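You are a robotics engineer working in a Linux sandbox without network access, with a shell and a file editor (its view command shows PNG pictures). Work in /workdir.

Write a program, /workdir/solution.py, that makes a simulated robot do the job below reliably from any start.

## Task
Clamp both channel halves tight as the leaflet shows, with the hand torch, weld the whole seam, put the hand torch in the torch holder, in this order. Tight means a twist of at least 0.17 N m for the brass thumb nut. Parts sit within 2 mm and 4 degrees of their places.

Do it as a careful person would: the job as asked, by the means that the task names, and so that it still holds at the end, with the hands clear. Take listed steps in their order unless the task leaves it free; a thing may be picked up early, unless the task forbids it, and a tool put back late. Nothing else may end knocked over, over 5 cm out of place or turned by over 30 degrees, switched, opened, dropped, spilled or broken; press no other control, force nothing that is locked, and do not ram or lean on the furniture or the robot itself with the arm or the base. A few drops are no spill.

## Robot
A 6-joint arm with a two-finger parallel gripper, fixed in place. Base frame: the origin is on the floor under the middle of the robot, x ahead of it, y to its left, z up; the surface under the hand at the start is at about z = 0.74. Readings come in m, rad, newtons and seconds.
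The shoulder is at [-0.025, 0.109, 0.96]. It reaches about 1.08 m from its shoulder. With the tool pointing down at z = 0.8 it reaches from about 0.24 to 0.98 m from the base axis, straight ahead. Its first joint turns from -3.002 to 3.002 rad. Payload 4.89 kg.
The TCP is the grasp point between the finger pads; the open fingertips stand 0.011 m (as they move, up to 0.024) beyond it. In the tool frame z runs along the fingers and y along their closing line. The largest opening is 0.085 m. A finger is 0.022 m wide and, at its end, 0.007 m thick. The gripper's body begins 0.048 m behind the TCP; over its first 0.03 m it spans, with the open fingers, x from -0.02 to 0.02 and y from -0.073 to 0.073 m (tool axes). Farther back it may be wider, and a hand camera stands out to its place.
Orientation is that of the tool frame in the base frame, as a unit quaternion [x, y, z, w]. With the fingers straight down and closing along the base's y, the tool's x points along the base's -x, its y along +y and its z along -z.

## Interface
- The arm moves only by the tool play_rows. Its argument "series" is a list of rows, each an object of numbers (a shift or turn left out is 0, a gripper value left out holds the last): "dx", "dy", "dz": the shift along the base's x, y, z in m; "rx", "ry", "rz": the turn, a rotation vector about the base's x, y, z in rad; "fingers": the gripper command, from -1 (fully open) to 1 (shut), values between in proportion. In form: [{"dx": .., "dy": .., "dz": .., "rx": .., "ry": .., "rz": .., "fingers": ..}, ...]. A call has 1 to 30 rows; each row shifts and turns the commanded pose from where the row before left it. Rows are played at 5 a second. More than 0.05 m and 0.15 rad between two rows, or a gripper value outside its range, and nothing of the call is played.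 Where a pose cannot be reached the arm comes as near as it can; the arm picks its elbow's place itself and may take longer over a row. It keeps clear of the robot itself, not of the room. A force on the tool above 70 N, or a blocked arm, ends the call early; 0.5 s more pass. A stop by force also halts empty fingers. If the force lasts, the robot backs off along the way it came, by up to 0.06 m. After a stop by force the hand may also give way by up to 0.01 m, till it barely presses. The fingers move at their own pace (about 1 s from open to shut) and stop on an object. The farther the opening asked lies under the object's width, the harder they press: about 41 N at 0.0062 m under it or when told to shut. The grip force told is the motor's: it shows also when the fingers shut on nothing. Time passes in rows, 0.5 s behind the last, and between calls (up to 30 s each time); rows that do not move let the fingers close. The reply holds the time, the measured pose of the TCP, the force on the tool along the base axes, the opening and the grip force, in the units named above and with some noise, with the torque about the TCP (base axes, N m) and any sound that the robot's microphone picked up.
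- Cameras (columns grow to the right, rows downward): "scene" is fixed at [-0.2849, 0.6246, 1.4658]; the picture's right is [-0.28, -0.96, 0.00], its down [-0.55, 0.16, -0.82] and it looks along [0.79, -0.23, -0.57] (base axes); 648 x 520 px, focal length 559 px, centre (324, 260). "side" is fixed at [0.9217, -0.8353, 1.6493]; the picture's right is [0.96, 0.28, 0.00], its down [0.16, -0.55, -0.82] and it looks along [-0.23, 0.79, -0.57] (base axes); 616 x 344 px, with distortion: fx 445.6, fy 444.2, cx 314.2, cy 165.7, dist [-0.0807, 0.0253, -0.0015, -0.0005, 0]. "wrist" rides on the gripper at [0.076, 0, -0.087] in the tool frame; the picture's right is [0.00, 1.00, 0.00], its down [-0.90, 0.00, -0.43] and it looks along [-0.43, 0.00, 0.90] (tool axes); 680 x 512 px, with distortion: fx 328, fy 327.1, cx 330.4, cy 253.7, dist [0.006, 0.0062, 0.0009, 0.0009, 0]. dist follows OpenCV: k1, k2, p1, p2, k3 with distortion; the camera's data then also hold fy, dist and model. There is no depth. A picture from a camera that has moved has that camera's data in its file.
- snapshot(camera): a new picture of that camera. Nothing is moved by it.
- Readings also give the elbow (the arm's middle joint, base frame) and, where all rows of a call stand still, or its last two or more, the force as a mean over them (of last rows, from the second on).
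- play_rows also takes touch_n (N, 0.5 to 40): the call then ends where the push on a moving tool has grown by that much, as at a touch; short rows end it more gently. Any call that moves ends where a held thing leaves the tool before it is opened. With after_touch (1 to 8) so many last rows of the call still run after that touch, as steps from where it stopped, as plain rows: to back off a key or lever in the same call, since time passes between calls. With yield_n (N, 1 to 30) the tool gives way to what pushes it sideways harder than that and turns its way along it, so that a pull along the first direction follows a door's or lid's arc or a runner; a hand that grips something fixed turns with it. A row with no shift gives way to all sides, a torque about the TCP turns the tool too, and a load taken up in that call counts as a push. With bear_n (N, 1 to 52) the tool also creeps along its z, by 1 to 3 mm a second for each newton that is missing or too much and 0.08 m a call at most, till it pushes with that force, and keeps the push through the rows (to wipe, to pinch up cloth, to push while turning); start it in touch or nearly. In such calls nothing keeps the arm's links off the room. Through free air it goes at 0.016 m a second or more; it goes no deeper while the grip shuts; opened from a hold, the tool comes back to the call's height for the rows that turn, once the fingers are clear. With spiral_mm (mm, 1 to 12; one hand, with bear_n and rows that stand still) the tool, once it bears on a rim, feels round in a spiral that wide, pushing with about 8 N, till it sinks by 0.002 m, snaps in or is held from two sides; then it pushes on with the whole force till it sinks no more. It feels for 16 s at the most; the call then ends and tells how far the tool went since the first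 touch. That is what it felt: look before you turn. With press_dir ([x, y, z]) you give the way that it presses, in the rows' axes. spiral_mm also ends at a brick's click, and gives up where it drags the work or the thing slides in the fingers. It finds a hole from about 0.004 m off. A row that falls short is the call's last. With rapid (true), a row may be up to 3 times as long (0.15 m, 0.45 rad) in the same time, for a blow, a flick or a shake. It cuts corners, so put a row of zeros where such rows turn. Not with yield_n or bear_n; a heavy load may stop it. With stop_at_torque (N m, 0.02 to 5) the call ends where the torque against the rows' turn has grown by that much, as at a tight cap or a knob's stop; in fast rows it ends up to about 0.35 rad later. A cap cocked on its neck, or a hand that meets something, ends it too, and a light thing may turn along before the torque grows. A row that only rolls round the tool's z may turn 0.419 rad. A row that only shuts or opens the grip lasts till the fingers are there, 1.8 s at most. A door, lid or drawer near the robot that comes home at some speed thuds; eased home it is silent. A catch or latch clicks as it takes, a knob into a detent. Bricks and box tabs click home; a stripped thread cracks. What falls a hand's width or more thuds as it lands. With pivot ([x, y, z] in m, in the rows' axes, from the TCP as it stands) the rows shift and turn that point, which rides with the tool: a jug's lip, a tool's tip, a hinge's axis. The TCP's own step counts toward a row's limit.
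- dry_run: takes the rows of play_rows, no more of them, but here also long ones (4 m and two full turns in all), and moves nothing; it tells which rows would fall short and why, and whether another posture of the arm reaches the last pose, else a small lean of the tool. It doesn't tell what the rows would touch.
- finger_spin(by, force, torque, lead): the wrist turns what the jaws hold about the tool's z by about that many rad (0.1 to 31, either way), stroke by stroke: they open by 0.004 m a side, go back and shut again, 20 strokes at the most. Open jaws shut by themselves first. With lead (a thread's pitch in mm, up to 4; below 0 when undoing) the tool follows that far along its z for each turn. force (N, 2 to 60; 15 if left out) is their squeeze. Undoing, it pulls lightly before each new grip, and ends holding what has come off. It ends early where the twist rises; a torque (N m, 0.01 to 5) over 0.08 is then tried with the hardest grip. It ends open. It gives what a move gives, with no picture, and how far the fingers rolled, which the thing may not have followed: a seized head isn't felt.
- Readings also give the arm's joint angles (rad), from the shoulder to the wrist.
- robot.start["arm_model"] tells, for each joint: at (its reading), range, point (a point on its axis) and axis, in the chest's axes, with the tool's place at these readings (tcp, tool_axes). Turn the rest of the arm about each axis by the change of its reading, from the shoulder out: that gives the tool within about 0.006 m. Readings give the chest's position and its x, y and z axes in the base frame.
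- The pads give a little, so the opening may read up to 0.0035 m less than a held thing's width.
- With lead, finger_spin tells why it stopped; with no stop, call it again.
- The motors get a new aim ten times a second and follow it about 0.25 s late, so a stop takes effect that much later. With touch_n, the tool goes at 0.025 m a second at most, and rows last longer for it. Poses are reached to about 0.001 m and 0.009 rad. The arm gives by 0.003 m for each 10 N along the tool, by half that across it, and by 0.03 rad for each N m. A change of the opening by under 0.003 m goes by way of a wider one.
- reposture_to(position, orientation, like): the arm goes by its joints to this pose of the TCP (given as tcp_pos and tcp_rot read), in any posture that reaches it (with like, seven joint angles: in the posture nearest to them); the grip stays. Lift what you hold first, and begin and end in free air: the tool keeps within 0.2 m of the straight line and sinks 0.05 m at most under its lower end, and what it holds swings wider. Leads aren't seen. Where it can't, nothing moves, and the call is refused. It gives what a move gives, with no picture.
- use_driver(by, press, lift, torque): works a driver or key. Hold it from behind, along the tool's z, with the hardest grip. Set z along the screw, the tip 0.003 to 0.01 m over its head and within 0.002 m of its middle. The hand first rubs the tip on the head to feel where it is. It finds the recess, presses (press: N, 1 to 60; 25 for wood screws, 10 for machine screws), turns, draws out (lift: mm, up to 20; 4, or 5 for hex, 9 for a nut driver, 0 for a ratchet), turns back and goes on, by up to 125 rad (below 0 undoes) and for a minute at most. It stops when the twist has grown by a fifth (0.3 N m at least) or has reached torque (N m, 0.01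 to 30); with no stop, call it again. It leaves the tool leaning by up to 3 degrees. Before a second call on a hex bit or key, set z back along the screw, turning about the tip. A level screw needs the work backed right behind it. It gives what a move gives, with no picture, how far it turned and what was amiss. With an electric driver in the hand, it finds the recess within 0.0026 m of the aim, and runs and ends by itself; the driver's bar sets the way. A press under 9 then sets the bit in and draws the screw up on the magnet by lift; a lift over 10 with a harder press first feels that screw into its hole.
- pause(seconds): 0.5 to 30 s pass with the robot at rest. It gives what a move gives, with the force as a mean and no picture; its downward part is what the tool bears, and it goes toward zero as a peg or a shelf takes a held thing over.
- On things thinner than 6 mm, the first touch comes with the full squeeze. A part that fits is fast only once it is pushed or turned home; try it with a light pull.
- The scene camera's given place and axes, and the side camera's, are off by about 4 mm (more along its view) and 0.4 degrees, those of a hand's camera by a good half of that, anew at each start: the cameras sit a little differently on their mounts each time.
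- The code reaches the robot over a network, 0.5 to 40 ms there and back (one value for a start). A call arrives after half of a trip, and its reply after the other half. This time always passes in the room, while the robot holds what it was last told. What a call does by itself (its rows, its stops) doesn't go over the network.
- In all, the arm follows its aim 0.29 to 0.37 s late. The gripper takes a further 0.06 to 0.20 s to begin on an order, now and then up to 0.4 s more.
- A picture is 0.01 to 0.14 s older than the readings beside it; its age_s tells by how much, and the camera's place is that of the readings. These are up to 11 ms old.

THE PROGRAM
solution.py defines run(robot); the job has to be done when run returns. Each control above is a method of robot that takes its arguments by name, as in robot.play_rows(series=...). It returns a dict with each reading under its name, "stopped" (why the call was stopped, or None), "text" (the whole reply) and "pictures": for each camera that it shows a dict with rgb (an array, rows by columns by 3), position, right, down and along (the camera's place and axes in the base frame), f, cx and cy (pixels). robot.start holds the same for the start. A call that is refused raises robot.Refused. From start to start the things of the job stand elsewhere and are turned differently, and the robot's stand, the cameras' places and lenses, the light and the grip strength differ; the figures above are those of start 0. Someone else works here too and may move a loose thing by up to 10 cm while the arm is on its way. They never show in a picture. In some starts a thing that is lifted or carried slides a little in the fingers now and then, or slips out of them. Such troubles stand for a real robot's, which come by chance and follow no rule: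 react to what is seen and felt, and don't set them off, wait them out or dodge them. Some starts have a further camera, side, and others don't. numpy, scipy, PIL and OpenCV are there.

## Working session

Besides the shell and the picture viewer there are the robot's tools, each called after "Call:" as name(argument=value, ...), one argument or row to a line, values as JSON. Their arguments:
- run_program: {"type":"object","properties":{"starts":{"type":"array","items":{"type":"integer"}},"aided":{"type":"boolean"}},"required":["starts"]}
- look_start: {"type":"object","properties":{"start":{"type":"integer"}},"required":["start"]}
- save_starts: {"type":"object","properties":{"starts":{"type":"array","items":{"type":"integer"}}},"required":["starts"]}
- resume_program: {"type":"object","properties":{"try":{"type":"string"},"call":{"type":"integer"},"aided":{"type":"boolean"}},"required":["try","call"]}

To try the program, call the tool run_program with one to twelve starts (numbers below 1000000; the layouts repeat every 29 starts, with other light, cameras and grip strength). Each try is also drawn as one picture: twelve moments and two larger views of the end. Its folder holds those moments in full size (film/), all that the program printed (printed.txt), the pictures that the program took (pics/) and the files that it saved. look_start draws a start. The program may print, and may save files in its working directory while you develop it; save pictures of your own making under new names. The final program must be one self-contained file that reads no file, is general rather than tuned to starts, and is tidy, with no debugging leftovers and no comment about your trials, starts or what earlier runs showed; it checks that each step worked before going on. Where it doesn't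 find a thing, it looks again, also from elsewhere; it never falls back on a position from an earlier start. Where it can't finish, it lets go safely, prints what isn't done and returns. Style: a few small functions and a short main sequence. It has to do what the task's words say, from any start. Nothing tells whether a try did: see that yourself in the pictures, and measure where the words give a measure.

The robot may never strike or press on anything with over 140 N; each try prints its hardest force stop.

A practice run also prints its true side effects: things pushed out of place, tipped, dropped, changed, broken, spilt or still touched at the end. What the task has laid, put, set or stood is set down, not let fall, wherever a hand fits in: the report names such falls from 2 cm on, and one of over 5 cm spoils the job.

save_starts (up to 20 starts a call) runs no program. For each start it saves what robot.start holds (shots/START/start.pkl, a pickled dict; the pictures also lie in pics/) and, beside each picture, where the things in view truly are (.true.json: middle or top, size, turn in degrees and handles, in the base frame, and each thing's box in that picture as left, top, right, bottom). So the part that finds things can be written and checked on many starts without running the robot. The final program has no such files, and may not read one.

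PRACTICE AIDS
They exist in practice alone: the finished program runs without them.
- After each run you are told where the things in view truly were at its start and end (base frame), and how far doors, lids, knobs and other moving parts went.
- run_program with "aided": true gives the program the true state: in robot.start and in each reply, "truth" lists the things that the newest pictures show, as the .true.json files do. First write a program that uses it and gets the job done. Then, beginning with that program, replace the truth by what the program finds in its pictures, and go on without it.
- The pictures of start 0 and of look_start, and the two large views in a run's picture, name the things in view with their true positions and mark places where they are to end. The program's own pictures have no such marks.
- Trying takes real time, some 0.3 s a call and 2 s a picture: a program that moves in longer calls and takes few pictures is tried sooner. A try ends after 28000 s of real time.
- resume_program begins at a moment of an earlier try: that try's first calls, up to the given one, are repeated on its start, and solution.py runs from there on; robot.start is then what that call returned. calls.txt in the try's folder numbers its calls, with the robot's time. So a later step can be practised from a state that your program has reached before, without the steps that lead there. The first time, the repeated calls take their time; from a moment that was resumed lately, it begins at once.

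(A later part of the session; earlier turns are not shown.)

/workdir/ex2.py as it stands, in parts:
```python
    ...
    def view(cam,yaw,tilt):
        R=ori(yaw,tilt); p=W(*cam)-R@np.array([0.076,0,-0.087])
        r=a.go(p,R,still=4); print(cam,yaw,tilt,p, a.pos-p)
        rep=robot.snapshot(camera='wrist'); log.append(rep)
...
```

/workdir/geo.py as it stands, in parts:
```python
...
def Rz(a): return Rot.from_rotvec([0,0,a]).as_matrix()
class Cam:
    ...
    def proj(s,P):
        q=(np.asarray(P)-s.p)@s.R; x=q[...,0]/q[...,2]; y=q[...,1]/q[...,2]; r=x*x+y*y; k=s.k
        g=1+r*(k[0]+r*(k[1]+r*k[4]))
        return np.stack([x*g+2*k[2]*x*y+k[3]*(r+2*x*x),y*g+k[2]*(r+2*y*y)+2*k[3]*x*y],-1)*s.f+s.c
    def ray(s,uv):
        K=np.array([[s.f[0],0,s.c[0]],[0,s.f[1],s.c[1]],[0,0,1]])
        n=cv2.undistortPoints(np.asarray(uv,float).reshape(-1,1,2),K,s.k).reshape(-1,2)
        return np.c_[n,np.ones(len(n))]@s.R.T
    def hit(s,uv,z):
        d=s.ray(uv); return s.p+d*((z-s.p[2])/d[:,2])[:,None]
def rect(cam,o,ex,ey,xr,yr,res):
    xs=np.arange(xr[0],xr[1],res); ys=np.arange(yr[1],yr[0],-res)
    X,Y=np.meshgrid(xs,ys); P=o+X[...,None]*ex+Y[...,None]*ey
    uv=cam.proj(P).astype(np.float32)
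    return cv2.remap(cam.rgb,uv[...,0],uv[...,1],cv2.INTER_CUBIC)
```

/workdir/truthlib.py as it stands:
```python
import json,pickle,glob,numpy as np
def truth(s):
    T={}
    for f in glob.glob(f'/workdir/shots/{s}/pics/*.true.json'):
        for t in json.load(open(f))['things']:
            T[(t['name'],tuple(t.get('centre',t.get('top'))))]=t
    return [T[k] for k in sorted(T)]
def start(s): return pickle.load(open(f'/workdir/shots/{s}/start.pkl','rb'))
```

View /workdir/runs/004_start4/film.png

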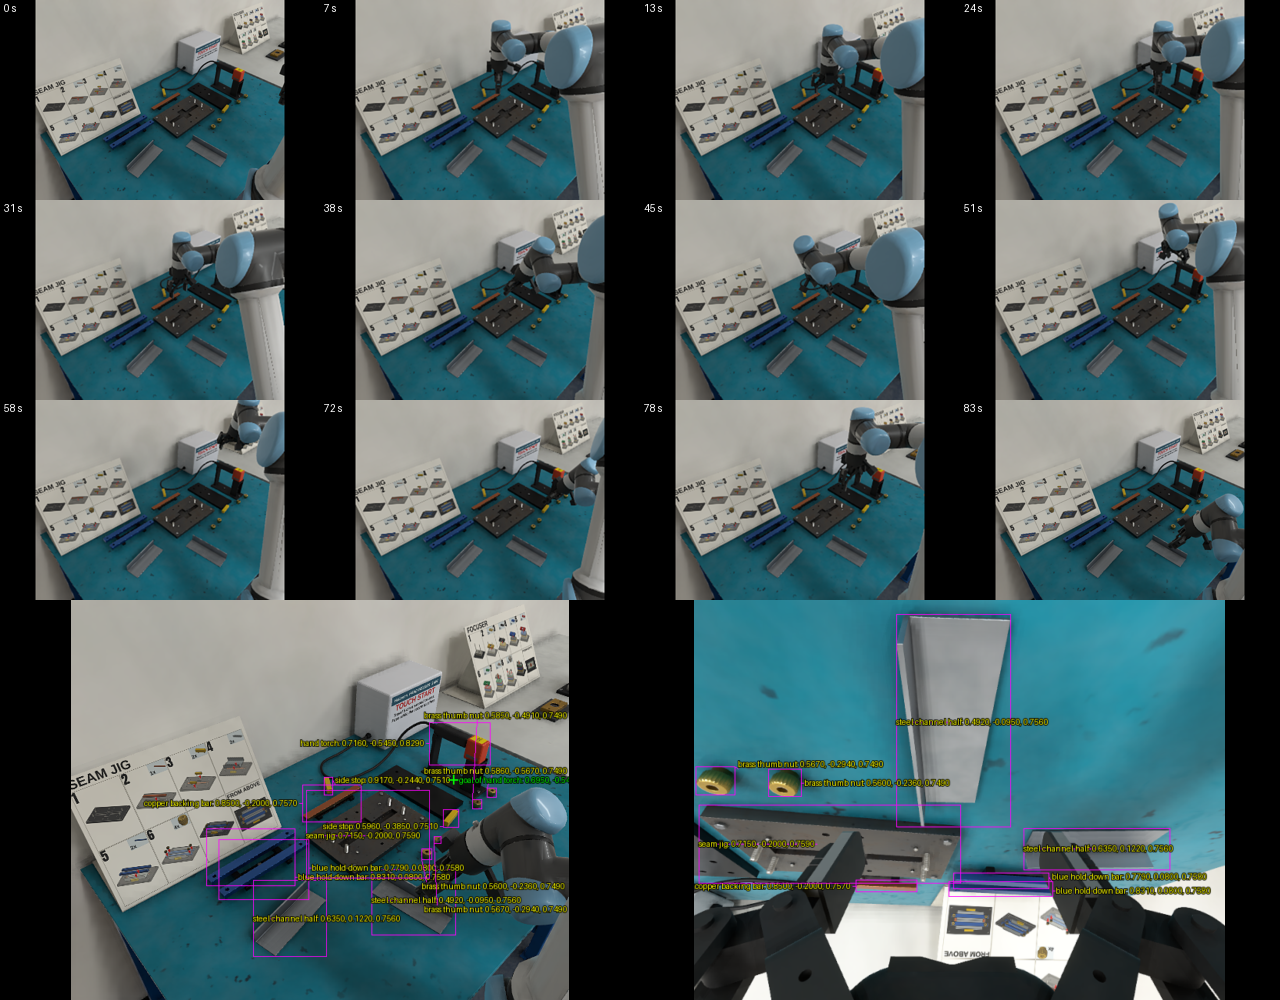

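```bash
cd /workdir; cat > ov.py <<'E'
from geo import *
import itertools
def load(run,he=None):
    L=pickle.load(open(run+'/log.pkl','rb'))
    return [Cam(r['pictures']['wrist'],np.load('he4.npy') if he is None else he) for r in L]
J=Rz(-np.pi/2); O=np.array([.715,-.2,.74])+J@np.array([-.0005,-.001,.0003])
W=lambda P: O+np.asarray(P,float)@J.T/1e3
def draw(cam,boxes,crop=None,s=3,gain=1.0,gamma=1.0):
    im=(255*np.clip(gain*(cam.rgb[:,:,::-1]/255.)**gamma,0,1)).astype(np.uint8)
    im=cv2.resize(im,None,fx=s,fy=s,interpolation=cv2.INTER_CUBIC)
    for b in boxes:
        C=np.array(list(itertools.product(b[0:2],b[2:4],b[4:6])),float)
        for i in range(8):
            for j in (1,2,4):
                if i&j: continue
                P=W(np.linspace(C[i],C[i|j],25))
                if ((P-cam.p)@cam.R[:,2]).min()<.03: continue
                uv=(cam.proj(P)+.5)*s-.5
                for u in uv: 
                    if abs(u).max()<1e4: cv2.circle(im,tuple(np.round(u).astype(int)),1,(255,0,255),-1)
    im=cv2.rotate(im,cv2.ROTATE_180)
    if crop: im=im[crop[1]*s:crop[3]*s,crop[0]*s:crop[2]*s]
    return im
def tri(cams,obs):
    A=np.zeros((3,3)); b=np.zeros(3); rs=[]
    for i,u,v in obs:
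        c=cams[i]; d=c.ray([(679-u,511-v)])[0]; d/=np.linalg.norm(d); M=np.eye(3)-np.outer(d,d); A+=M; b+=M@c.p; rs.append((M,c.p))
    P=np.linalg.solve(A,b); return (J.T@(P-O)*1e3).round(1), round(max(np.linalg.norm(M@(P-p)) for M,p in rs)*1e3,1)
def onz(c,u,v,z): return (J.T@(c.hit([(679-u,511-v)],O[2]+z/1e3)[0]-O)*1e3).round(1)
E
python3 - <<'E'
from ov import *
c=load('runs/004_start4')
B=[(327,363,-90,-40,103,163),(331,359,-40,80,128,158),(317,373,-115,75,0,7),(180,270,-110,140,0,12)]
a=draw(c[16],B,(80,200,480,480),3,1,.55); b=draw(c[19],B,(200,170,480,500),3,1,.55); d=draw(c[18],B,(200,190,480,500),3,1,.55); e=draw(c[21],B,(150,190,480,510),3,1,.55)
M=np.zeros((2000,2050,3),np.uint8)
M[:840,:1200]=a; M[:990,1200:2040]=b; M[1000:1930,:840]=d; M[1000:1960,900:1890]=e
cv2.imwrite('v/a.png',M)
E
```

```text
(no output)
```

View /workdir/v/a.png

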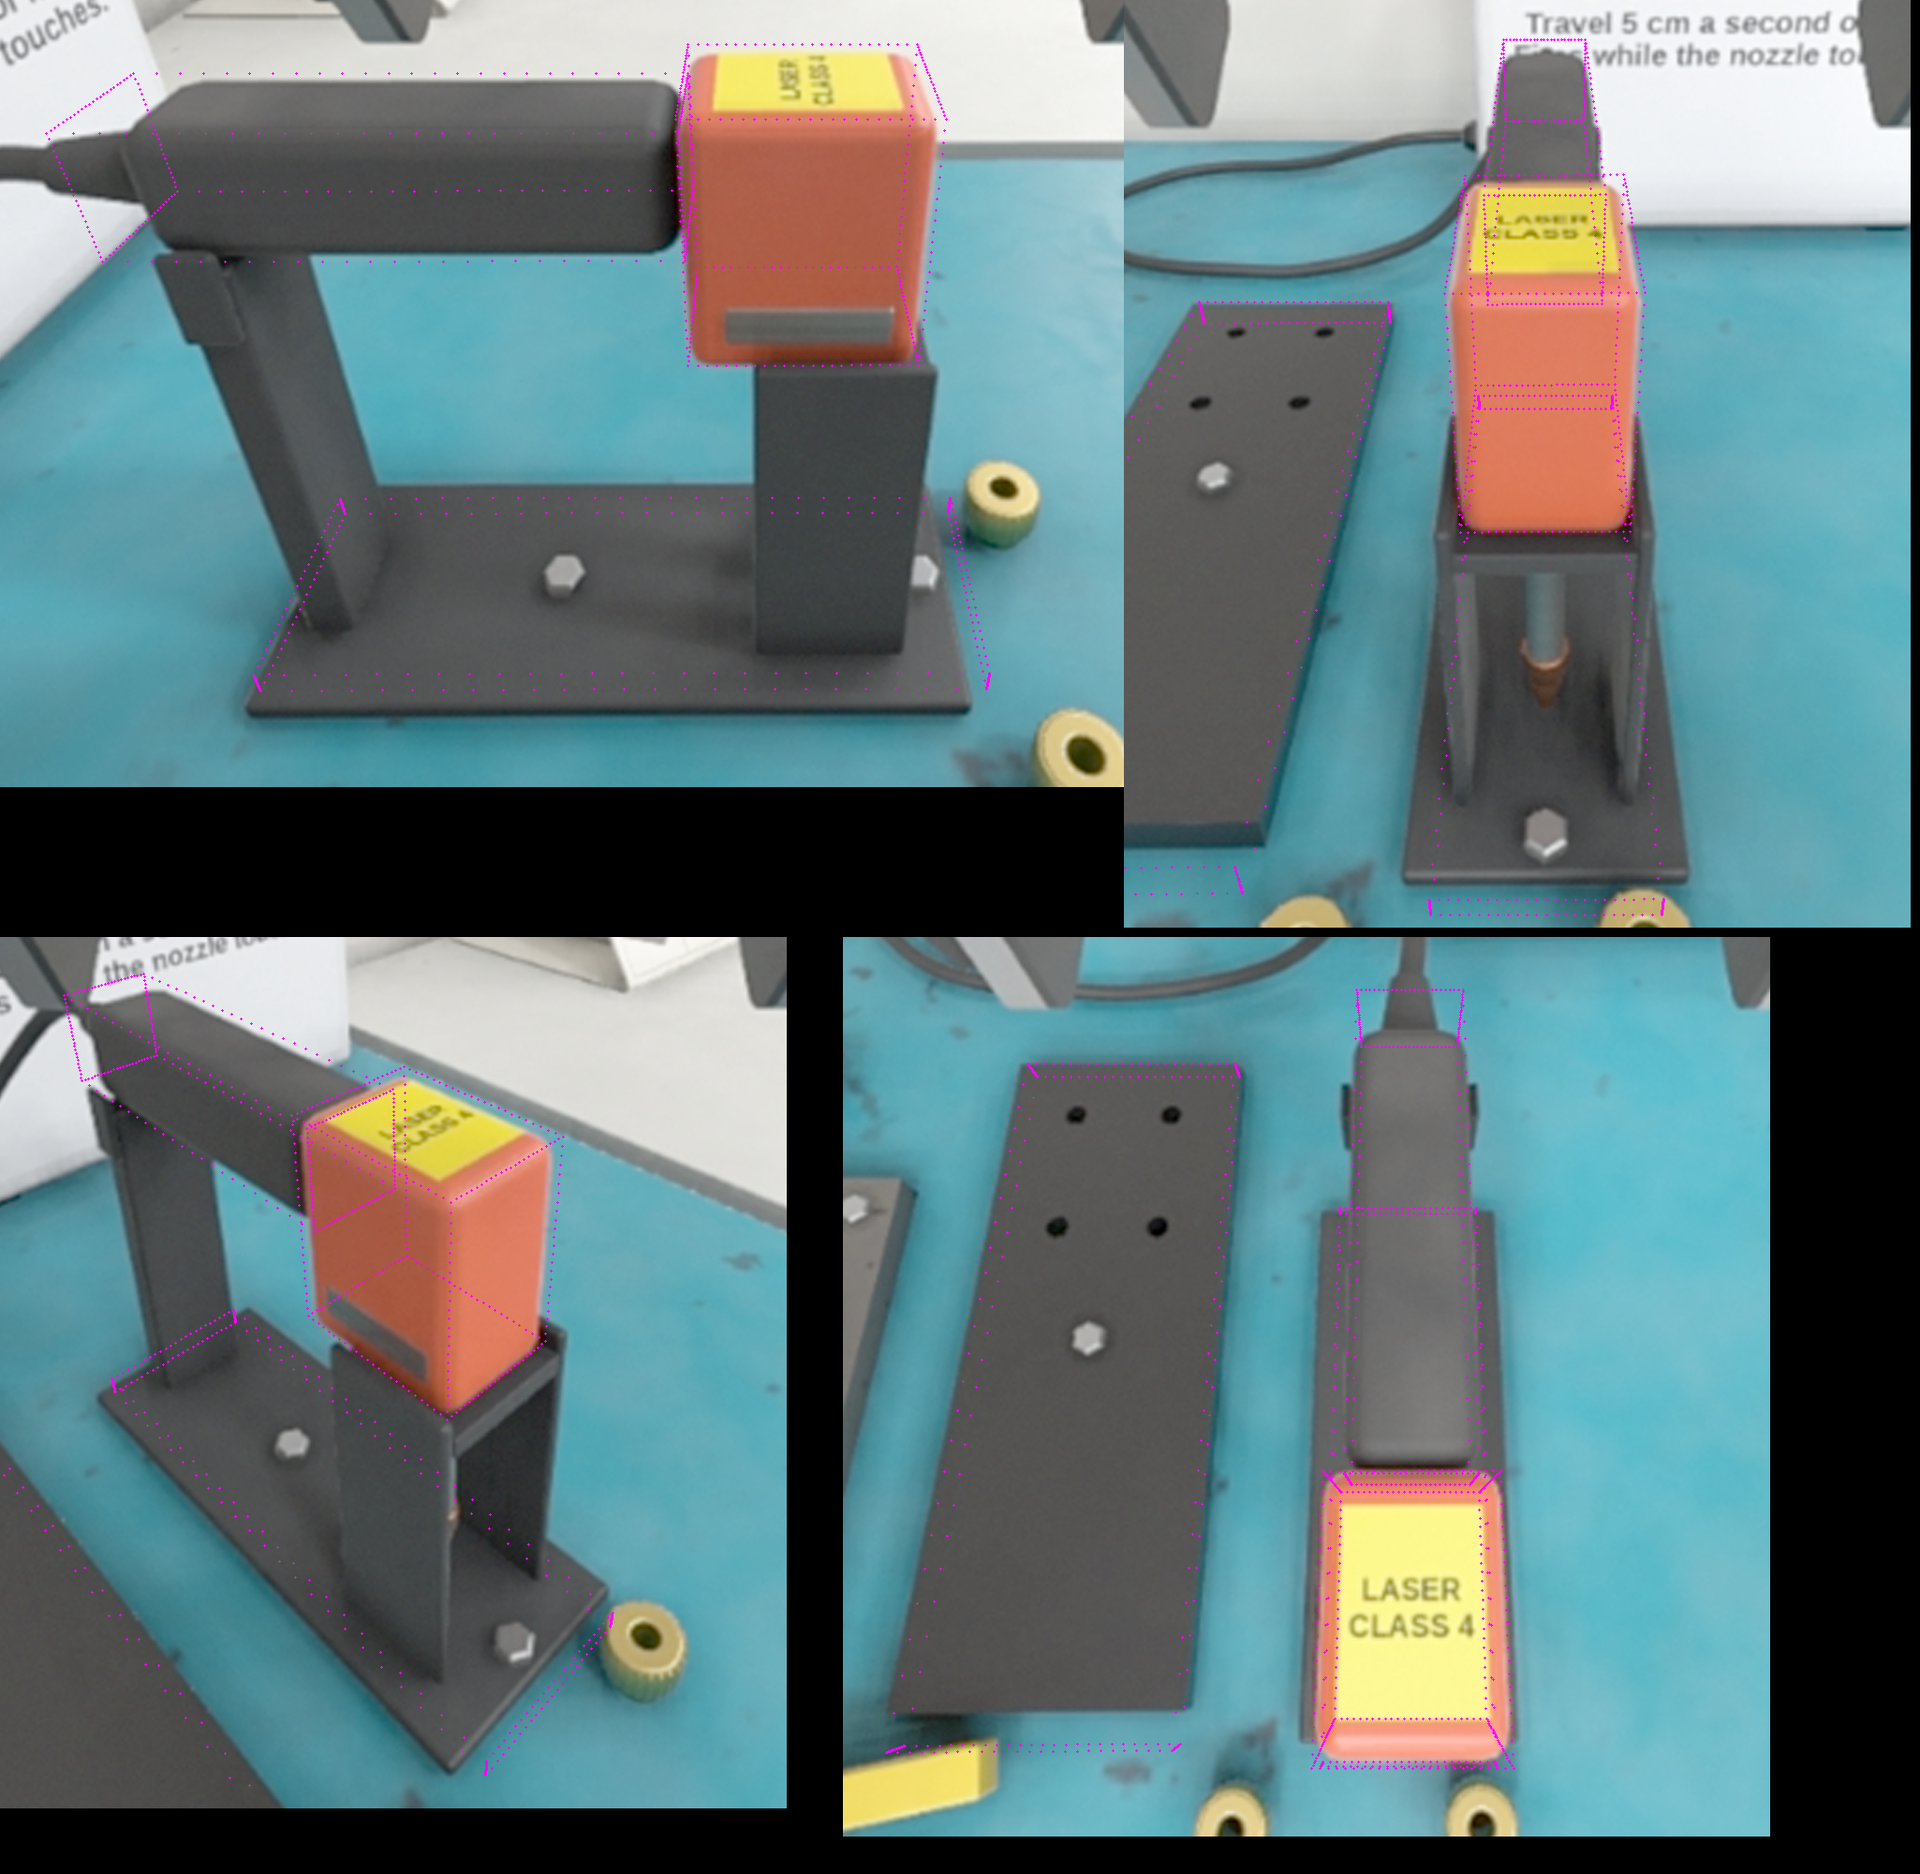

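```bash
cd /workdir; python3 - <<'E'
from ov import *
c=load('runs/004_start4')
k=2050/1952
A=lambda X,Y:(16,80+X*k/3-.33,200+Y*k/3-.33)
B=lambda X,Y:(19,200+(X*k-1200)/3-.33,170+Y*k/3-.33)
D=lambda X,Y:(18,200+X*k/3-.33,190+(Y*k-1000)/3-.33)
E=lambda X,Y:(21,150+(X*k-900)/3-.33,190+(Y*k-1000)/3-.33)
def onp(o,ax,val):
    cam=c[o[0]]; d=J.T@cam.ray([(679-o[1],511-o[2])])[0]; p=J.T@(cam.p-O)*1e3
    return (p+d*(val-p[ax])/d[ax]).round(1)
print('base',onp(A(250,716),2,6),onp(A(986,716),2,6),onp(B(1427,886),2,6),onp(B(1716,886),2,6),onp(E(1345,1232),2,6))
print('wall',onp(A(768,662),2,6),onp(A(918,662),2,6),onp(A(950,375),0,321),tri(c,[A(950,375),D(456,1445),B(1462,543)]))
print('shelf',tri(c,[D(463,1462),B(1480,562)]))
print('lip',onp(A(158,260),0,326),onp(A(222,260),0,326),onp(A(245,348),0,326),onp(E(1365,1102),2,133),onp(E(1502,1165),2,133))
print('nozzle tip',onp(B(1571,718),2,15),onp(B(1571,718),1,-70),onp(B(1571,718),1,-72),onp(B(1547,660),1,-71),onp(B(1595,660),1,-71),onp(B(1552,610),1,-71))
print('rack',onp(E(1038,1081),2,12),onp(E(1262,1081),2,12),onp(E(904,1738),2,12),onp(E(1212,1735),2,12))
print('label',[onp(E(*p),2,163) for p in((1364,1527),(1507,1527),(1358,1746),(1513,1746))])
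print('handle',onp(E(1378,1060),2,156),onp(E(1488,1060),2,156),onp(E(1435,1047),2,156),onp(A(128,150),0,345),onp(A(45,160),0,345))
# ortho views
L=pickle.load(open('runs/003_start4/log.pkl','rb')) if 0 else None
import json
def fromfile(f):
    p=json.load(open(f+'.json')); p['rgb']=cv2.imread(f+'.png')[:,:,::-1].copy(); return Cam(p,np.load('he4.npy'))
c3={n:fromfile('runs/003_start4/pics/%03d_wrist'%n) for n in (4,22,27,29,31,34)}
Bx=[(-577,-157,168,355,0,265)]
Bx=[(-350,-330,40,140,0,12),(-230,-210,40,140,0,12),(-340,-220,80,100,0,6),(-70,-50,120,150,0,12),(50,70,120,150,0,12),(-60,60,125,145,0,6),(300,500,290,420,0,160)]
ims=[draw(c3[n],Bx,None,1,1,.7) for n in (4,22,27,29,31,34)]
cv2.imwrite('v/a.png',np.vstack([np.hstack(ims[:3]),np.hstack(ims[3:])]))
c=c3
print('rails',onz(c[22],256,298,12),onz(c[22],272,298,12),onz(c[22],383,298,12),onz(c[22],399,298,12))
print('cu rails',onz(c[27],248,157,12),onz(c[27],270,157,12),onz(c[27],427,157,12),onz(c[27],449,157,12))
print('leaflet',onz(c[22],58,189,0),onz(c[22],442,201,0),onz(c[4],146,443,0),onz(c[4],565,458,0))
print('box',onz(c[34],322,450,4),onz(c[34],588,452,4),onz(c[31],327,188,4),tri(c,[(34,320,307),(31,322,50)]), 'wall',onz(c[34],100,350,0),onz(c[31],100,113,0), 'table edge',onz(c[31],640,490,0),onz(c[4],88,510,0))
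E
```

```text
base [310.   73.7   6. ] [ 309.4 -108.5    6. ] [ 310.  -108.4    6. ] [ 379.9 -108.6    6. ] [310.3  73.4   6. ]
wall [323.4 -54.5   6. ] [323.4 -93.6   6. ] [321.  -92.1 107.3] (array([323.4, -92.9, 105.8]), np.float64(1.1))
shelf (array([326.2, -93.4, 100.2]), np.float64(0.1))
lip [326.   64.8 133. ] [326.   52.3 133. ] [326.   54.1 110.5] [326.3  64.9 133. ] [363.5  45.7 133. ]
nozzle tip [344.9 -70.9  15. ] [344.9 -70.   13.7] [344.9 -72.   16.6] [338.7 -71.   39.3] [351.2 -71.   39.3] [340.2 -71.   58.4]
rack [177.4 139.8  12. ] [272.9 139.9  12. ] [178.3 -98.8  12. ] [275.3 -98.5  12. ]
label [array([331., -46., 163.]), array([359.1, -46. , 163. ]), array([331.1, -82.4, 163. ]), array([358.9, -82.4, 163. ])]
handle [331.   64.7 156. ] [358.9  64.7 156. ] [345.5  68.6 156. ] [345.   77.  147.2] [345.   94.7 144.9]
rails [-344.4   47.6   12. ] [-329.7   47.6   12. ] [-227.5   47.4   12. ] [-212.7   47.4   12. ]
cu rails [-64.4 111.6  12. ] [-50.3 111.7  12. ] [ 50.9 111.5  12. ] [ 65.  111.5  12. ]
leaflet [-583.3  179.6    0. ] [-155.7  163.9    0. ] [-579.   180.8    0. ] [-154.6  164.6    0. ]
box [313.8 227.2   4. ] [575.9 225.9   4. ] [311.7 227.3   4. ] (array([319.5, 223.2, 186.2]), np.float64(0.7)) wall [  0.7 367.6   0. ] [-29.8 367.2   0. ] table edge [595.8 -99.2   0. ] [-597.   122.4    0. ]
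```

View /workdir/v/a.png

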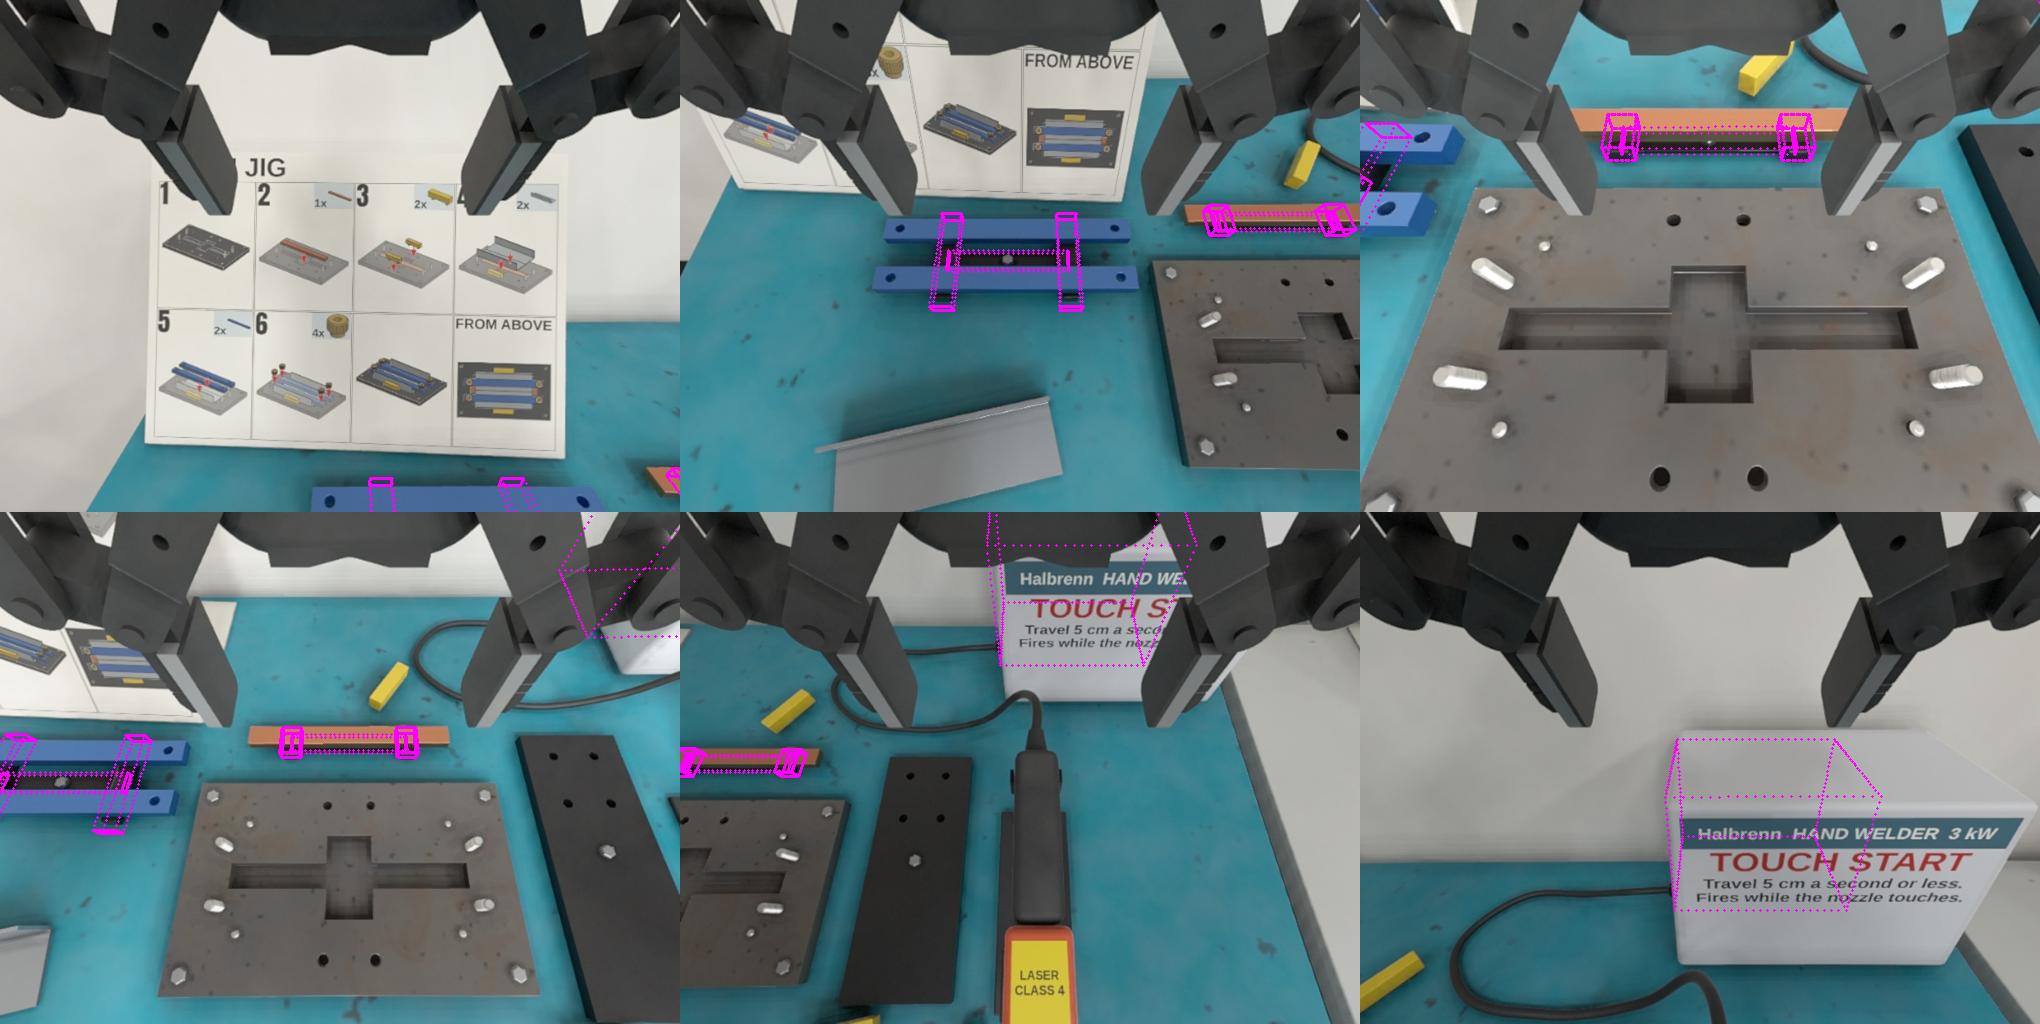

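```bash
cd /workdir; python3 - <<'E'
from ov import *
from truthlib import *
import json
st=start(4); c=Cam(st['pictures']['wrist'],np.load('he4.npy')); R=Rot.from_quat(st['tcp_rot']).as_matrix(); p=np.array(st['tcp_pos'])
print(R.T@(c.p-p))
ims=[]
for x in (.011,.0135):
    im=rect(c,p+R[:,0]*x,R[:,1],-R[:,2],(-.09,.09),(-.03,.07),.0001)
    im=(255*(im[:,:,::-1]/255.)**.5).astype(np.uint8)
    for y in range(-90,91,10): cv2.line(im,((y+90)*10,0),((y+90)*10,1000),(0,0,255),1); cv2.putText(im,str(y),((y+90)*10,20),0,.6,(0,255,255),1)
    for z in range(-70,31,10): cv2.line(im,(0,(z+70)*10),(1800,(z+70)*10),(0,0,255),1); cv2.putText(im,str(z),(0,(z+70)*10),0,.6,(0,255,255),1)
    ims.append(im)
cv2.imwrite('v/a.png',ims[0])
a=cv2.imread('shots/0/pics/000_scene.png')[0:240,200:400]; b=cv2.imread('shots/3/pics/000_scene.png')[0:120,0:200]; d=cv2.imread('shots/0/pics/000_side.png')[0:120,180:380]
cv2.imwrite('v/b.png',cv2.resize((255*(np.hstack([a,np.vstack([b,d])])/255.)**.6).astype(np.uint8),None,fx=3,fy=3,interpolation=cv2.INTER_CUBIC))
E
```

```text
[ 0.07459391  0.00040798 -0.089432  ]
```

View /workdir/v/a.png

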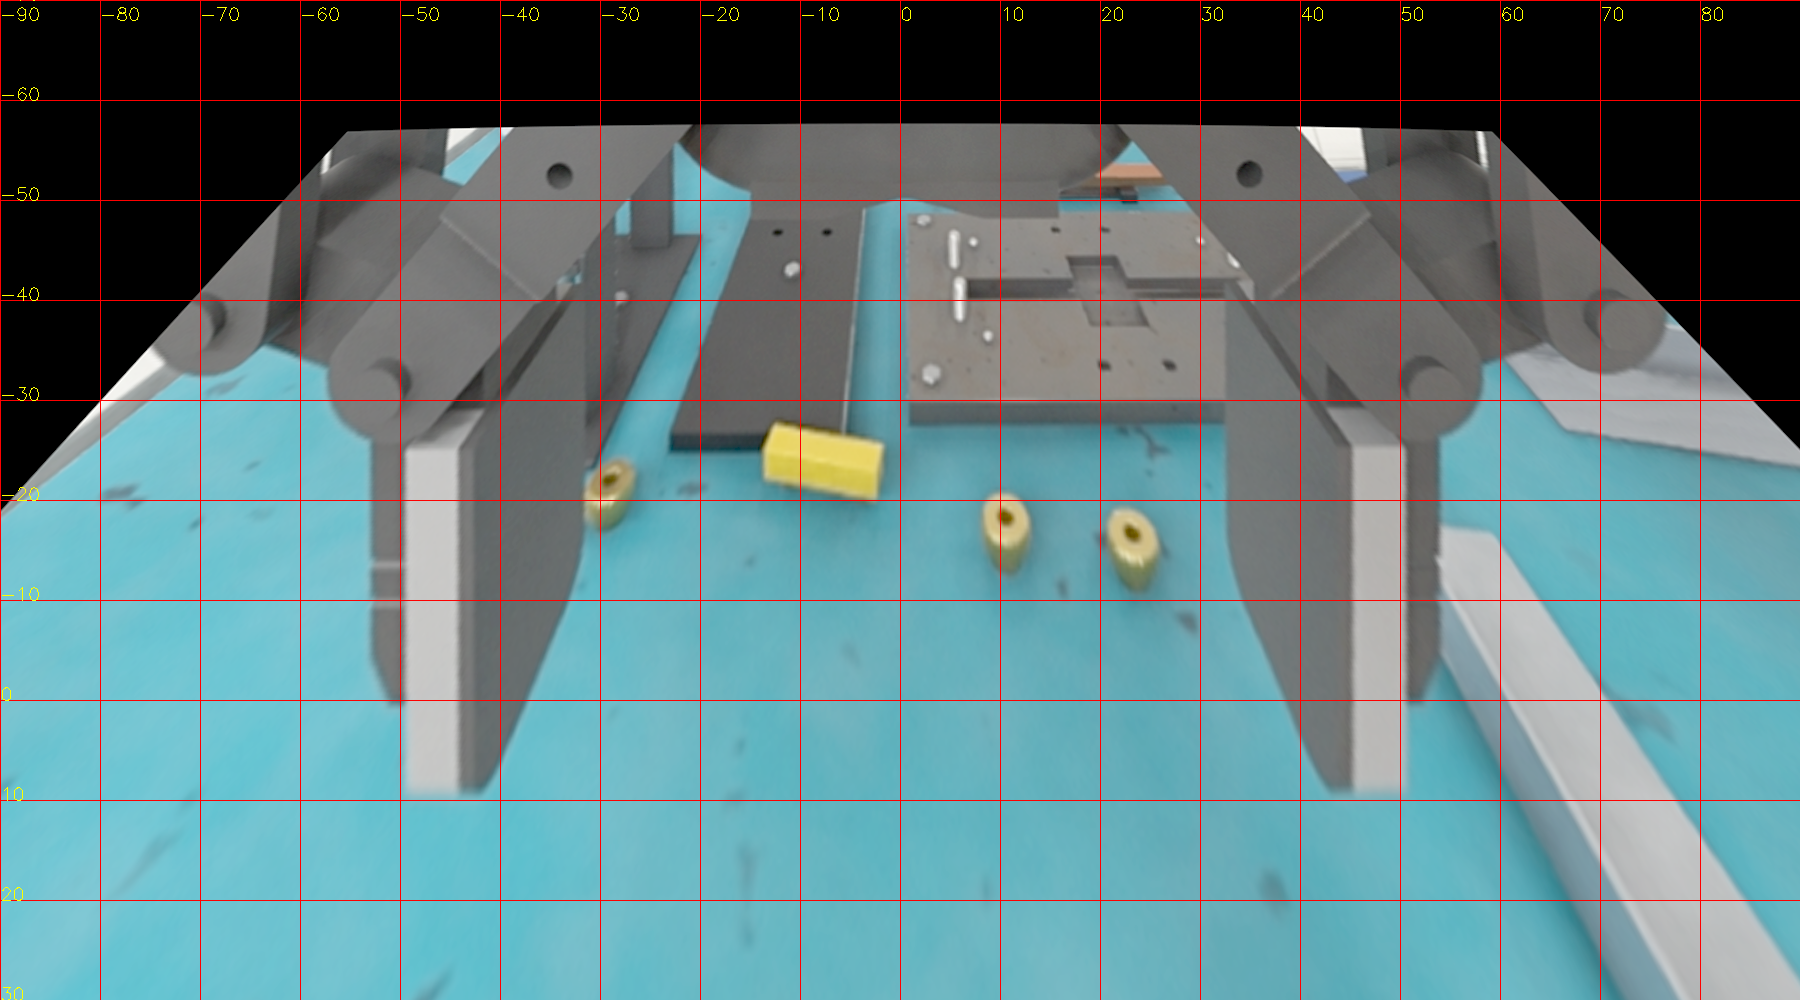

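View /workdir/v/b.png

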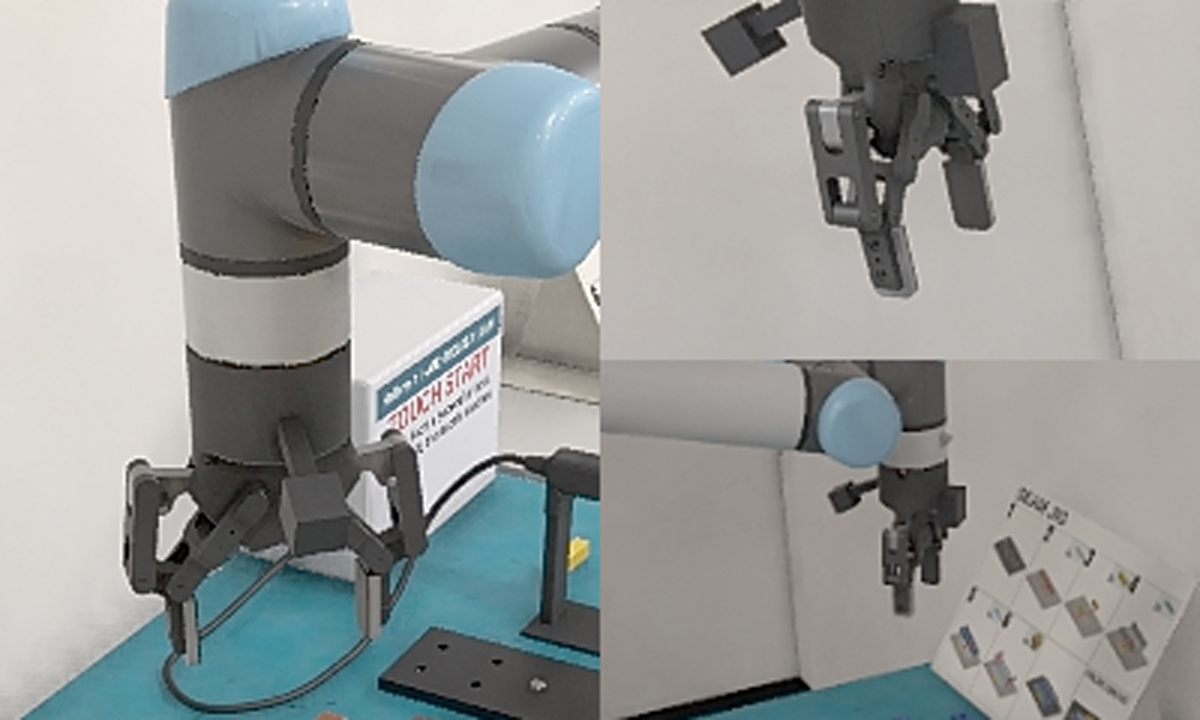

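```bash
mkdir -p /workdir/src; cd /workdir/src; cat > a_geom.py <<'E'
"""Set up the seam jig as its leaflet shows, weld the seam and put the torch back.

Lengths are in mm. Poses are 4 x 4 matrices in the jig's frame: the origin is on the bench under
the jig's middle, x runs along the seam toward the torch holder, y away from the robot, z up.
"""
import itertools

import cv2
import numpy as np
from scipy.optimize import least_squares
from scipy.spatial.transform import Rotation


class Trouble(Exception):
    """A step did not work."""


# ---------------------------------------------------------------- geometry

def pose(at=(0, 0, 0), turn=(0, 0, 0)):
    m = np.eye(4)
    m[:3, :3] = Rotation.from_rotvec(np.array(turn, float)).as_matrix()
    m[:3, 3] = at
    return m


def shift(x=0, y=0, z=0):
    return pose((x, y, z))


def spin(axis, degrees):
    return pose(turn=np.radians(degrees) * np.eye(3)["xyz".index(axis)])


inv = np.linalg.inv
norm = np.linalg.norm
DOWN = spin("y", 180)


def apply(m, points):
    return np.asarray(points, float) @ m[:3, :3].T + m[:3, 3]


def turn_of(m):
    return Rotation.from_matrix(m[:3, :3]).as_rotvec()


def heading(m):
    return np.degrees(np.arctan2(m[1, 0], m[0, 0]))


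def wrap(degrees, period=360):
    return (degrees + period / 2) % period - period / 2


def box(x0, x1, y0, y1, z0, z1):
    """A box as its pose and half sizes."""
    return shift((x0 + x1) / 2, (y0 + y1) / 2, (z0 + z1) / 2), np.abs([x1 - x0, y1 - y0, z1 - z0]) / 2


def moved(m, boxes):
    return [(m @ where, half) for where, half in boxes]


def corners(boxes):
    signs = np.array(list(itertools.product((-1, 1), repeat=3)))
    return np.vstack([apply(where, signs * half) for where, half in boxes])


def skin(boxes, step):
    """Points on the boxes' faces."""
    points = []
    for where, half in boxes:
        axes = [np.linspace(-h, h, int(np.ceil(2 * h / step)) + 1) for h in half]
        grid = np.stack(np.meshgrid(*axes), -1).reshape(-1, 3)
        points.append(apply(where, grid[np.isclose(abs(grid), half).any(1)]))
    return np.vstack(points)


def distance(points, boxes):
    """Each point's distance from the nearest box, negative inside."""
    best = np.full(len(points), 1e3)
    for where, half in boxes:
        out = abs((points - where[:3, 3]) @ where[:3, :3]) - half
        best = np.minimum(best, norm(np.maximum(out, 0), axis=1) + np.minimum(out.max(1), 0))
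    return best


def hidden(points, eye, boxes):
    """Which points a box hides from the eye."""
    blocked = np.zeros(len(points), bool)
    for where, half in boxes:
        start = (points - where[:3, 3]) @ where[:3, :3]
        way = (eye - points) @ where[:3, :3] + 1e-9
        a, b = (-half - start) / way, (half - start) / way
        enter, leave = np.minimum(a, b).max(1), np.maximum(a, b).min(1)
        blocked |= (enter < leave) & (leave > 0) & (enter < 1)
    return blocked


# ---------------------------------------------------------------- the station and the hand

BENCH_HEIGHT = 740
PLATE_TOP = 15
PLATE = box(-140, 140, -85, 85, 0, PLATE_TOP)
SIGNS = [(1, 1), (1, -1), (-1, 1), (-1, -1)]
STUD_X, STUD_Y, STUD_TOP = 105, 23, 38
HOLE_X, HOLE_Y = 20, 62.15
STOP_RACK = box(175, 275, -100, 140, 0, 12)
JIG = ([box(-140, 140, -85, 85, 0, 5)]
       + [box(20 * i, 140 * i, 10.3 * j, 85 * j, 0, PLATE_TOP) for i, j in SIGNS]
       + [box(-20, 20, 34 * j, 85 * j, 0, PLATE_TOP) for j in (1, -1)]
       + [box(100.5 * i, 140 * i, -11, 11, 0, PLATE_TOP) for i in (1, -1)])
FITTINGS = ([box(101 * i, 109 * i, 19 * j, 27 * j, 15, STUD_TOP) for i, j in SIGNS]
            + [box(86 * i, 91 * i, 41 * j, 47 * j, 15, 20) for i, j in SIGNS]
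            + [box(121 * i, 131 * i, 66 * j, 76 * j, 15, 19) for i, j in SIGNS]
            + [box(220, 230, 15, 25, 12, 16), box(340, 350, -106, -96, 6, 10), box(340, 350, -10, 0, 6, 10)])
RACKS = [STOP_RACK, box(-346, -330, 46, 134, 0, 12), box(-228, -212, 46, 134, 0, 12),
         box(-330, -228, 79, 101, 0, 5), box(-65, -50, 111, 159, 0, 12), box(50, 65, 111, 159, 0, 12),
         box(-50, 50, 124, 146, 0, 5)]
HOLDER = [box(309, 381, -109, 74, 0, 6), box(323, 367, -94, -54, 0, 106), box(326, 364, 45, 65, 0, 133)]
TORCH_AT_REST = [box(327, 363, -90, -40, 103, 163), box(330, 360, -40, 70, 128, 158),
                 box(338, 352, 70, 125, 115, 151)]
ROOM = [box(310, 580, 222, 370, 0, 190), box(-900, 900, 365, 465, 0, 900),
        (shift(-370, 160, 0) @ spin("x", -26) @ shift(0, 40, 150), np.array([222, 40, 150]))]
BENCH = box(-900, 900, -450, 400, -50, 0)
STATION = JIG + FITTINGS + RACKS + HOLDER + TORCH_AT_REST + ROOM
LENS = shift(75.5, 0, -87) @ spin("y", -25.5) @ spin("z", 90)


def tip_reach(opening):
    """How far the fingertips stand beyond the TCP."""
    return 11 + 57.15 * (np.sqrt(1 - (0.651 - (85 - opening) / 114.3) ** 2) - 0.759)


def finger_boxes(opening):
    h, e = opening / 2, tip_reach(opening)
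    return [b for s in (1, -1) for b in (
        box(-11, 11, s * h, s * (h + 7.5), e - 42, e),
        box(-8, 8, s * (h + 7), s * (h + 13.5), e - 45, e - 6),
        box(-20, 20, s * (h - 2), s * (h + 31), e - 70, e - 42))]


PALM = [box(-20, 20, -66, 66, -105, -58), box(-36, 36, -38, 38, -290, -68), box(-70, -35, -28, 28, -135, -70)]
CAMERA_BODY = [box(58, 105, -22, 22, -128, -78), box(35, 70, -10, 10, -138, -105)]
E
cat > b_view.py <<'E'


# ---------------------------------------------------------------- pictures

class View:
    """A picture with its camera's model and its colour maps."""

    def __init__(self, picture, tool=None, opening=85):
        self.rgb = picture["rgb"].astype(np.float32)
        self.focal = np.array([picture["f"], picture.get("fy", picture["f"])])
        self.centre = np.array([picture["cx"], picture["cy"]])
        self.dist = np.array(picture.get("dist", np.zeros(5)), float)
        axes = np.array([picture[k] for k in ("right", "down", "along")]).T
        self.told = pose(1000 * np.array(picture["position"]), Rotation.from_matrix(axes).as_rotvec())
        self.told_tool, self.opening = tool, opening
        self.place(np.eye(4), np.zeros(6))

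    def place(self, frame, mount):
        """Put the camera into the given frame, with its mount's error taken out."""
        self.pose = inv(frame) @ self.told @ pose(mount[:3], mount[3:] / 100)
        self.eye = self.pose[:3, 3]
        self.hand = []
        if self.told_tool is not None:
            self.tool = inv(frame) @ self.told_tool
            self.hand = moved(self.tool, finger_boxes(self.opening) + PALM[:2])
        return self

    def project(self, points):
        q = (points - self.eye) @ self.pose[:3, :3]
        depth = np.maximum(q[..., 2], 1e-3)
        x, y = q[..., 0] / depth, q[..., 1] / depth
        r = x * x + y * y
        k1, k2, p1, p2, k3 = self.dist
        gain = 1 + r * (k1 + r * (k2 + r * k3))
        bent = np.stack([x * gain + 2 * p1 * x * y + p2 * (r + 2 * x * x),
                         y * gain + p1 * (r + 2 * y * y) + 2 * p2 * x * y], -1)
        return np.clip(bent * self.focal + self.centre, -1e4, 1e4)

    def on_level(self, pixels, z):
        """Where the pixels' rays meet the height z."""
        matrix = np.array([[self.focal[0], 0, self.centre[0]], [0, self.focal[1], self.centre[1]], [0, 0, 1]])
        flat = cv2.undistortPoints(np.array(pixels, float).reshape(-1, 1, 2), matrix, self.dist)[:, 0]
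        rays = np.c_[flat, np.ones(len(flat))] @ self.pose[:3, :3].T
        return self.eye + rays * ((z - self.eye[2]) / np.minimum(rays[:, 2], -1e-3))[:, None]

    def sees(self, points, boxes=(), border=4):
        pixels = self.project(points)
        inside = ((pixels > border) & (pixels < np.array(self.rgb.shape[1::-1]) - 1 - border)).all(1)
        return inside & ~hidden(points, self.eye, self.hand + list(boxes))


def sample(image, pixels):
    pixels = pixels.astype(np.float32)
    return cv2.remap(image, pixels[..., 0], pixels[..., 1], cv2.INTER_LINEAR)


def ramp(value, low, high):
    return np.clip((value - low) / (high - low), 0, 1)


def chroma(rgb):
    return np.moveaxis(rgb / (rgb.sum(-1, keepdims=True) + 12), -1, 0)


def spot_jig(view):
    """The jig's rough pose in the view's frame, and how well the plate and its rack match."""
    step, half = 5, 80
    xs, ys = np.arange(-700, 1500, step), np.arange(-1400, 1400, step)
    grid = np.stack(np.broadcast_arrays(xs[None], ys[:, None], PLATE_TOP), -1).astype(float)
    seen = view.sees(grid.reshape(-1, 3)).reshape(grid.shape[:2])
    rgb = sample(view.rgb, view.project(grid))
    red, green, blue = chroma(rgb)
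    teal = ramp(np.minimum(green, blue) - red, 0.08, 0.16) * seen
    light = rgb[..., 1] / np.median(rgb[..., 1][teal > 0.5]) if teal.max() > 0.5 else teal
    dull = (1 - teal) * seen * (1 - ramp(light, 0.9, 1.2))
    maps = [teal, dull * ramp(light, 0.25, 0.4), dull * (1 - ramp(light, 0.3, 0.5))]
    cells = np.arange(-half, half + 1) * step
    cells = np.stack(np.broadcast_arrays(cells[None], cells[:, None], 0), -1).reshape(-1, 3)
    best = (-1, None)
    for yaw in range(0, 360, 3):
        local = apply(spin("z", -yaw), cells)
        plate, rack = distance(local, [PLATE]), distance(local, [STOP_RACK])
        rim = np.minimum(plate, rack)
        zones = [(rim > 8) & (rim < 28), plate <= 0, rack <= 0]
        score = sum(share * cv2.filter2D(m.astype(np.float32), -1, (z / z.sum()).reshape(2 * half + 1, -1))
                    for share, m, z in zip((0.5, 0.3, 0.2), maps, zones))
        row, column = np.unravel_index(score.argmax(), score.shape)
        if score.max() > best[0]:
            best = (score.max(), shift(xs[column], ys[row]) @ spin("z", yaw))
    return best
E
cd ..; cat src/a_geom.py src/b_view.py > dev.py; cat > t1.py <<'E'
from dev import *
from truthlib import *
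import time
F=shift(0,0,740)
for s in range(29):
    st=start(s); j=[t for t in truth(s) if t['name']=='seam jig'][0]
    out=[]
    for cam in ('scene','side','wrist'):
        t0=time.time()
        v=View(st['pictures'][cam]).place(F,np.zeros(6)); sc,m=spot_jig(v)
        out.append(f"{cam} {sc:.2f} {(m[:2,3]-1e3*np.array(j['centre'][:2])).round()} {wrap(heading(m)-j['yaw']):.0f}")
    print(s,' | '.join(out),round(time.time()-t0,1))
E
python3 t1.py
```

```text
0 scene 0.91 [-7. -4.] -0 | side 0.82 [-7.  6.] -0 | wrist 0.82 [-7.  1.] -0 3.7
1 scene 0.95 [8. 1.] -0 | side 0.88 [ 3. -9.] -0 | wrist 0.71 [-2. -9.] -0 3.0
2 scene 0.86 [ 10. -10.] 0 | side 0.87 [0. 5.] 0 | wrist 0.78 [-5.  5.] 0 3.1
3 scene 0.83 [ 4. -9.] -0 | side 0.92 [ 9. -9.] -0 | wrist 0.80 [-6.  1.] -0 3.0
4 scene 0.91 [0. 5.] 0 | side 0.83 [ 5. -5.] 0 | wrist 0.67 [-15.   5.] -3 3.2
5 scene 0.93 [10. 10.] 0 | side 0.85 [0. 0.] -3 | wrist 0.77 [-5.  5.] 0 3.2
6 scene 0.94 [ 4. -4.] -0 | side 0.84 [ 4. -4.] -0 | wrist 0.92 [-1.  1.] -0 3.3
7 scene 0.84 [-1. -5.] -0 | side 0.80 [-1.  5.] -0 | wrist 0.81 [-6.  0.] -0 3.2
8 scene 0.91 [ 5. 10.] 0 | side 0.90 [0. 5.] 0 | wrist 0.86 [0. 0.] 0 3.2
9 scene 0.86 [-1. -5.] -0 | side 0.92 [-1.  5.] -0 | wrist 0.91 [-6.  5.] -0 3.3
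10 scene 0.91 [ 0. 10.] 0 | side 0.89 [-5. 15.] 0 | wrist 0.88 [0. 0.] -3 3.3
11 scene 0.91 [ 3. 10.] -0 | side 0.90 [-7.  0.] -0 | wrist 0.63 [-82. -10.] -87 3.4
12 scene 0.93 [5. 0.] 0 | side 0.94 [ 5. 10.] 0 | wrist 0.82 [-5.  0.] 0 3.6
13 scene 0.91 [  5. -10.] 0 | side 0.90 [0. 5.] 0 | wrist 0.75 [-10.   0.] 0 3.8
14 scene 0.95 [ 9. 11.] -0 | side 0.86 [-1. -4.] -0 | wrist 0.94 [-1.  1.] -0 3.2
15 scene 0.89 [-11.   0.] -0 | side 0.92 [4. 5.] -0 | wrist 0.58 [-1. -5.] -0 3.2
16 scene 0.93 [  3. -14.] -0 | side 0.83 [-2.  6.] -0 | wrist 0.86 [-7.  6.] -0 3.6
17 scene 0.92 [ 5. 15.] 0 | side 0.91 [ 0. 10.] 0 | wrist 0.71 [-5. 10.] 0 3.9
18 scene 0.91 [ 0. 20.] 0 | side 0.83 [ 0. -5.] -3 | wrist 0.60 [0. 0.] -180 3.7
19 scene 0.88 [  0. -10.] 0 | side 0.72 [0. 5.] 3 | wrist 0.85 [0. 0.] 0 2.7
20 scene 0.94 [ 0. 10.] 0 | side 0.84 [ 0. 15.] 0 | wrist 0.61 [-10.  15.] -177 2.7
21 scene 0.94 [ 4. 15.] -0 | side 0.88 [-6.  5.] -0 | wrist 0.90 [-1. -5.] -0 3.0
22 scene 0.91 [10.  0.] 0 | side 0.84 [-5. -5.] 0 | wrist 0.88 [0. 5.] 0 3.3
23 scene 0.95 [9. 0.] -0 | side 0.75 [-6.  5.] -0 | wrist 0.81 [-6.  0.] -0 2.9
24 scene 0.87 [-2. -9.] -0 | side 0.79 [-7. 11.] -0 | wrist 0.91 [-2.  1.] -0 2.8
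25 scene 0.87 [-11.   1.] -0 | side 0.81 [-1.  6.] -0 | wrist 0.84 [-1.  6.] -0 2.9
26 scene 0.92 [-5. -5.] 0 | side 0.86 [0. 5.] 0 | wrist 0.59 [30. 50.] 63 2.9
27 scene 0.90 [-1. 11.] -0 | side 0.87 [-1.  6.] -0 | wrist 0.84 [-6.  6.] -3 2.9
28 scene 0.92 [8. 1.] -0 | side 0.91 [13.  1.] -0 | wrist 0.72 [-7.  1.] -0 2.8
```

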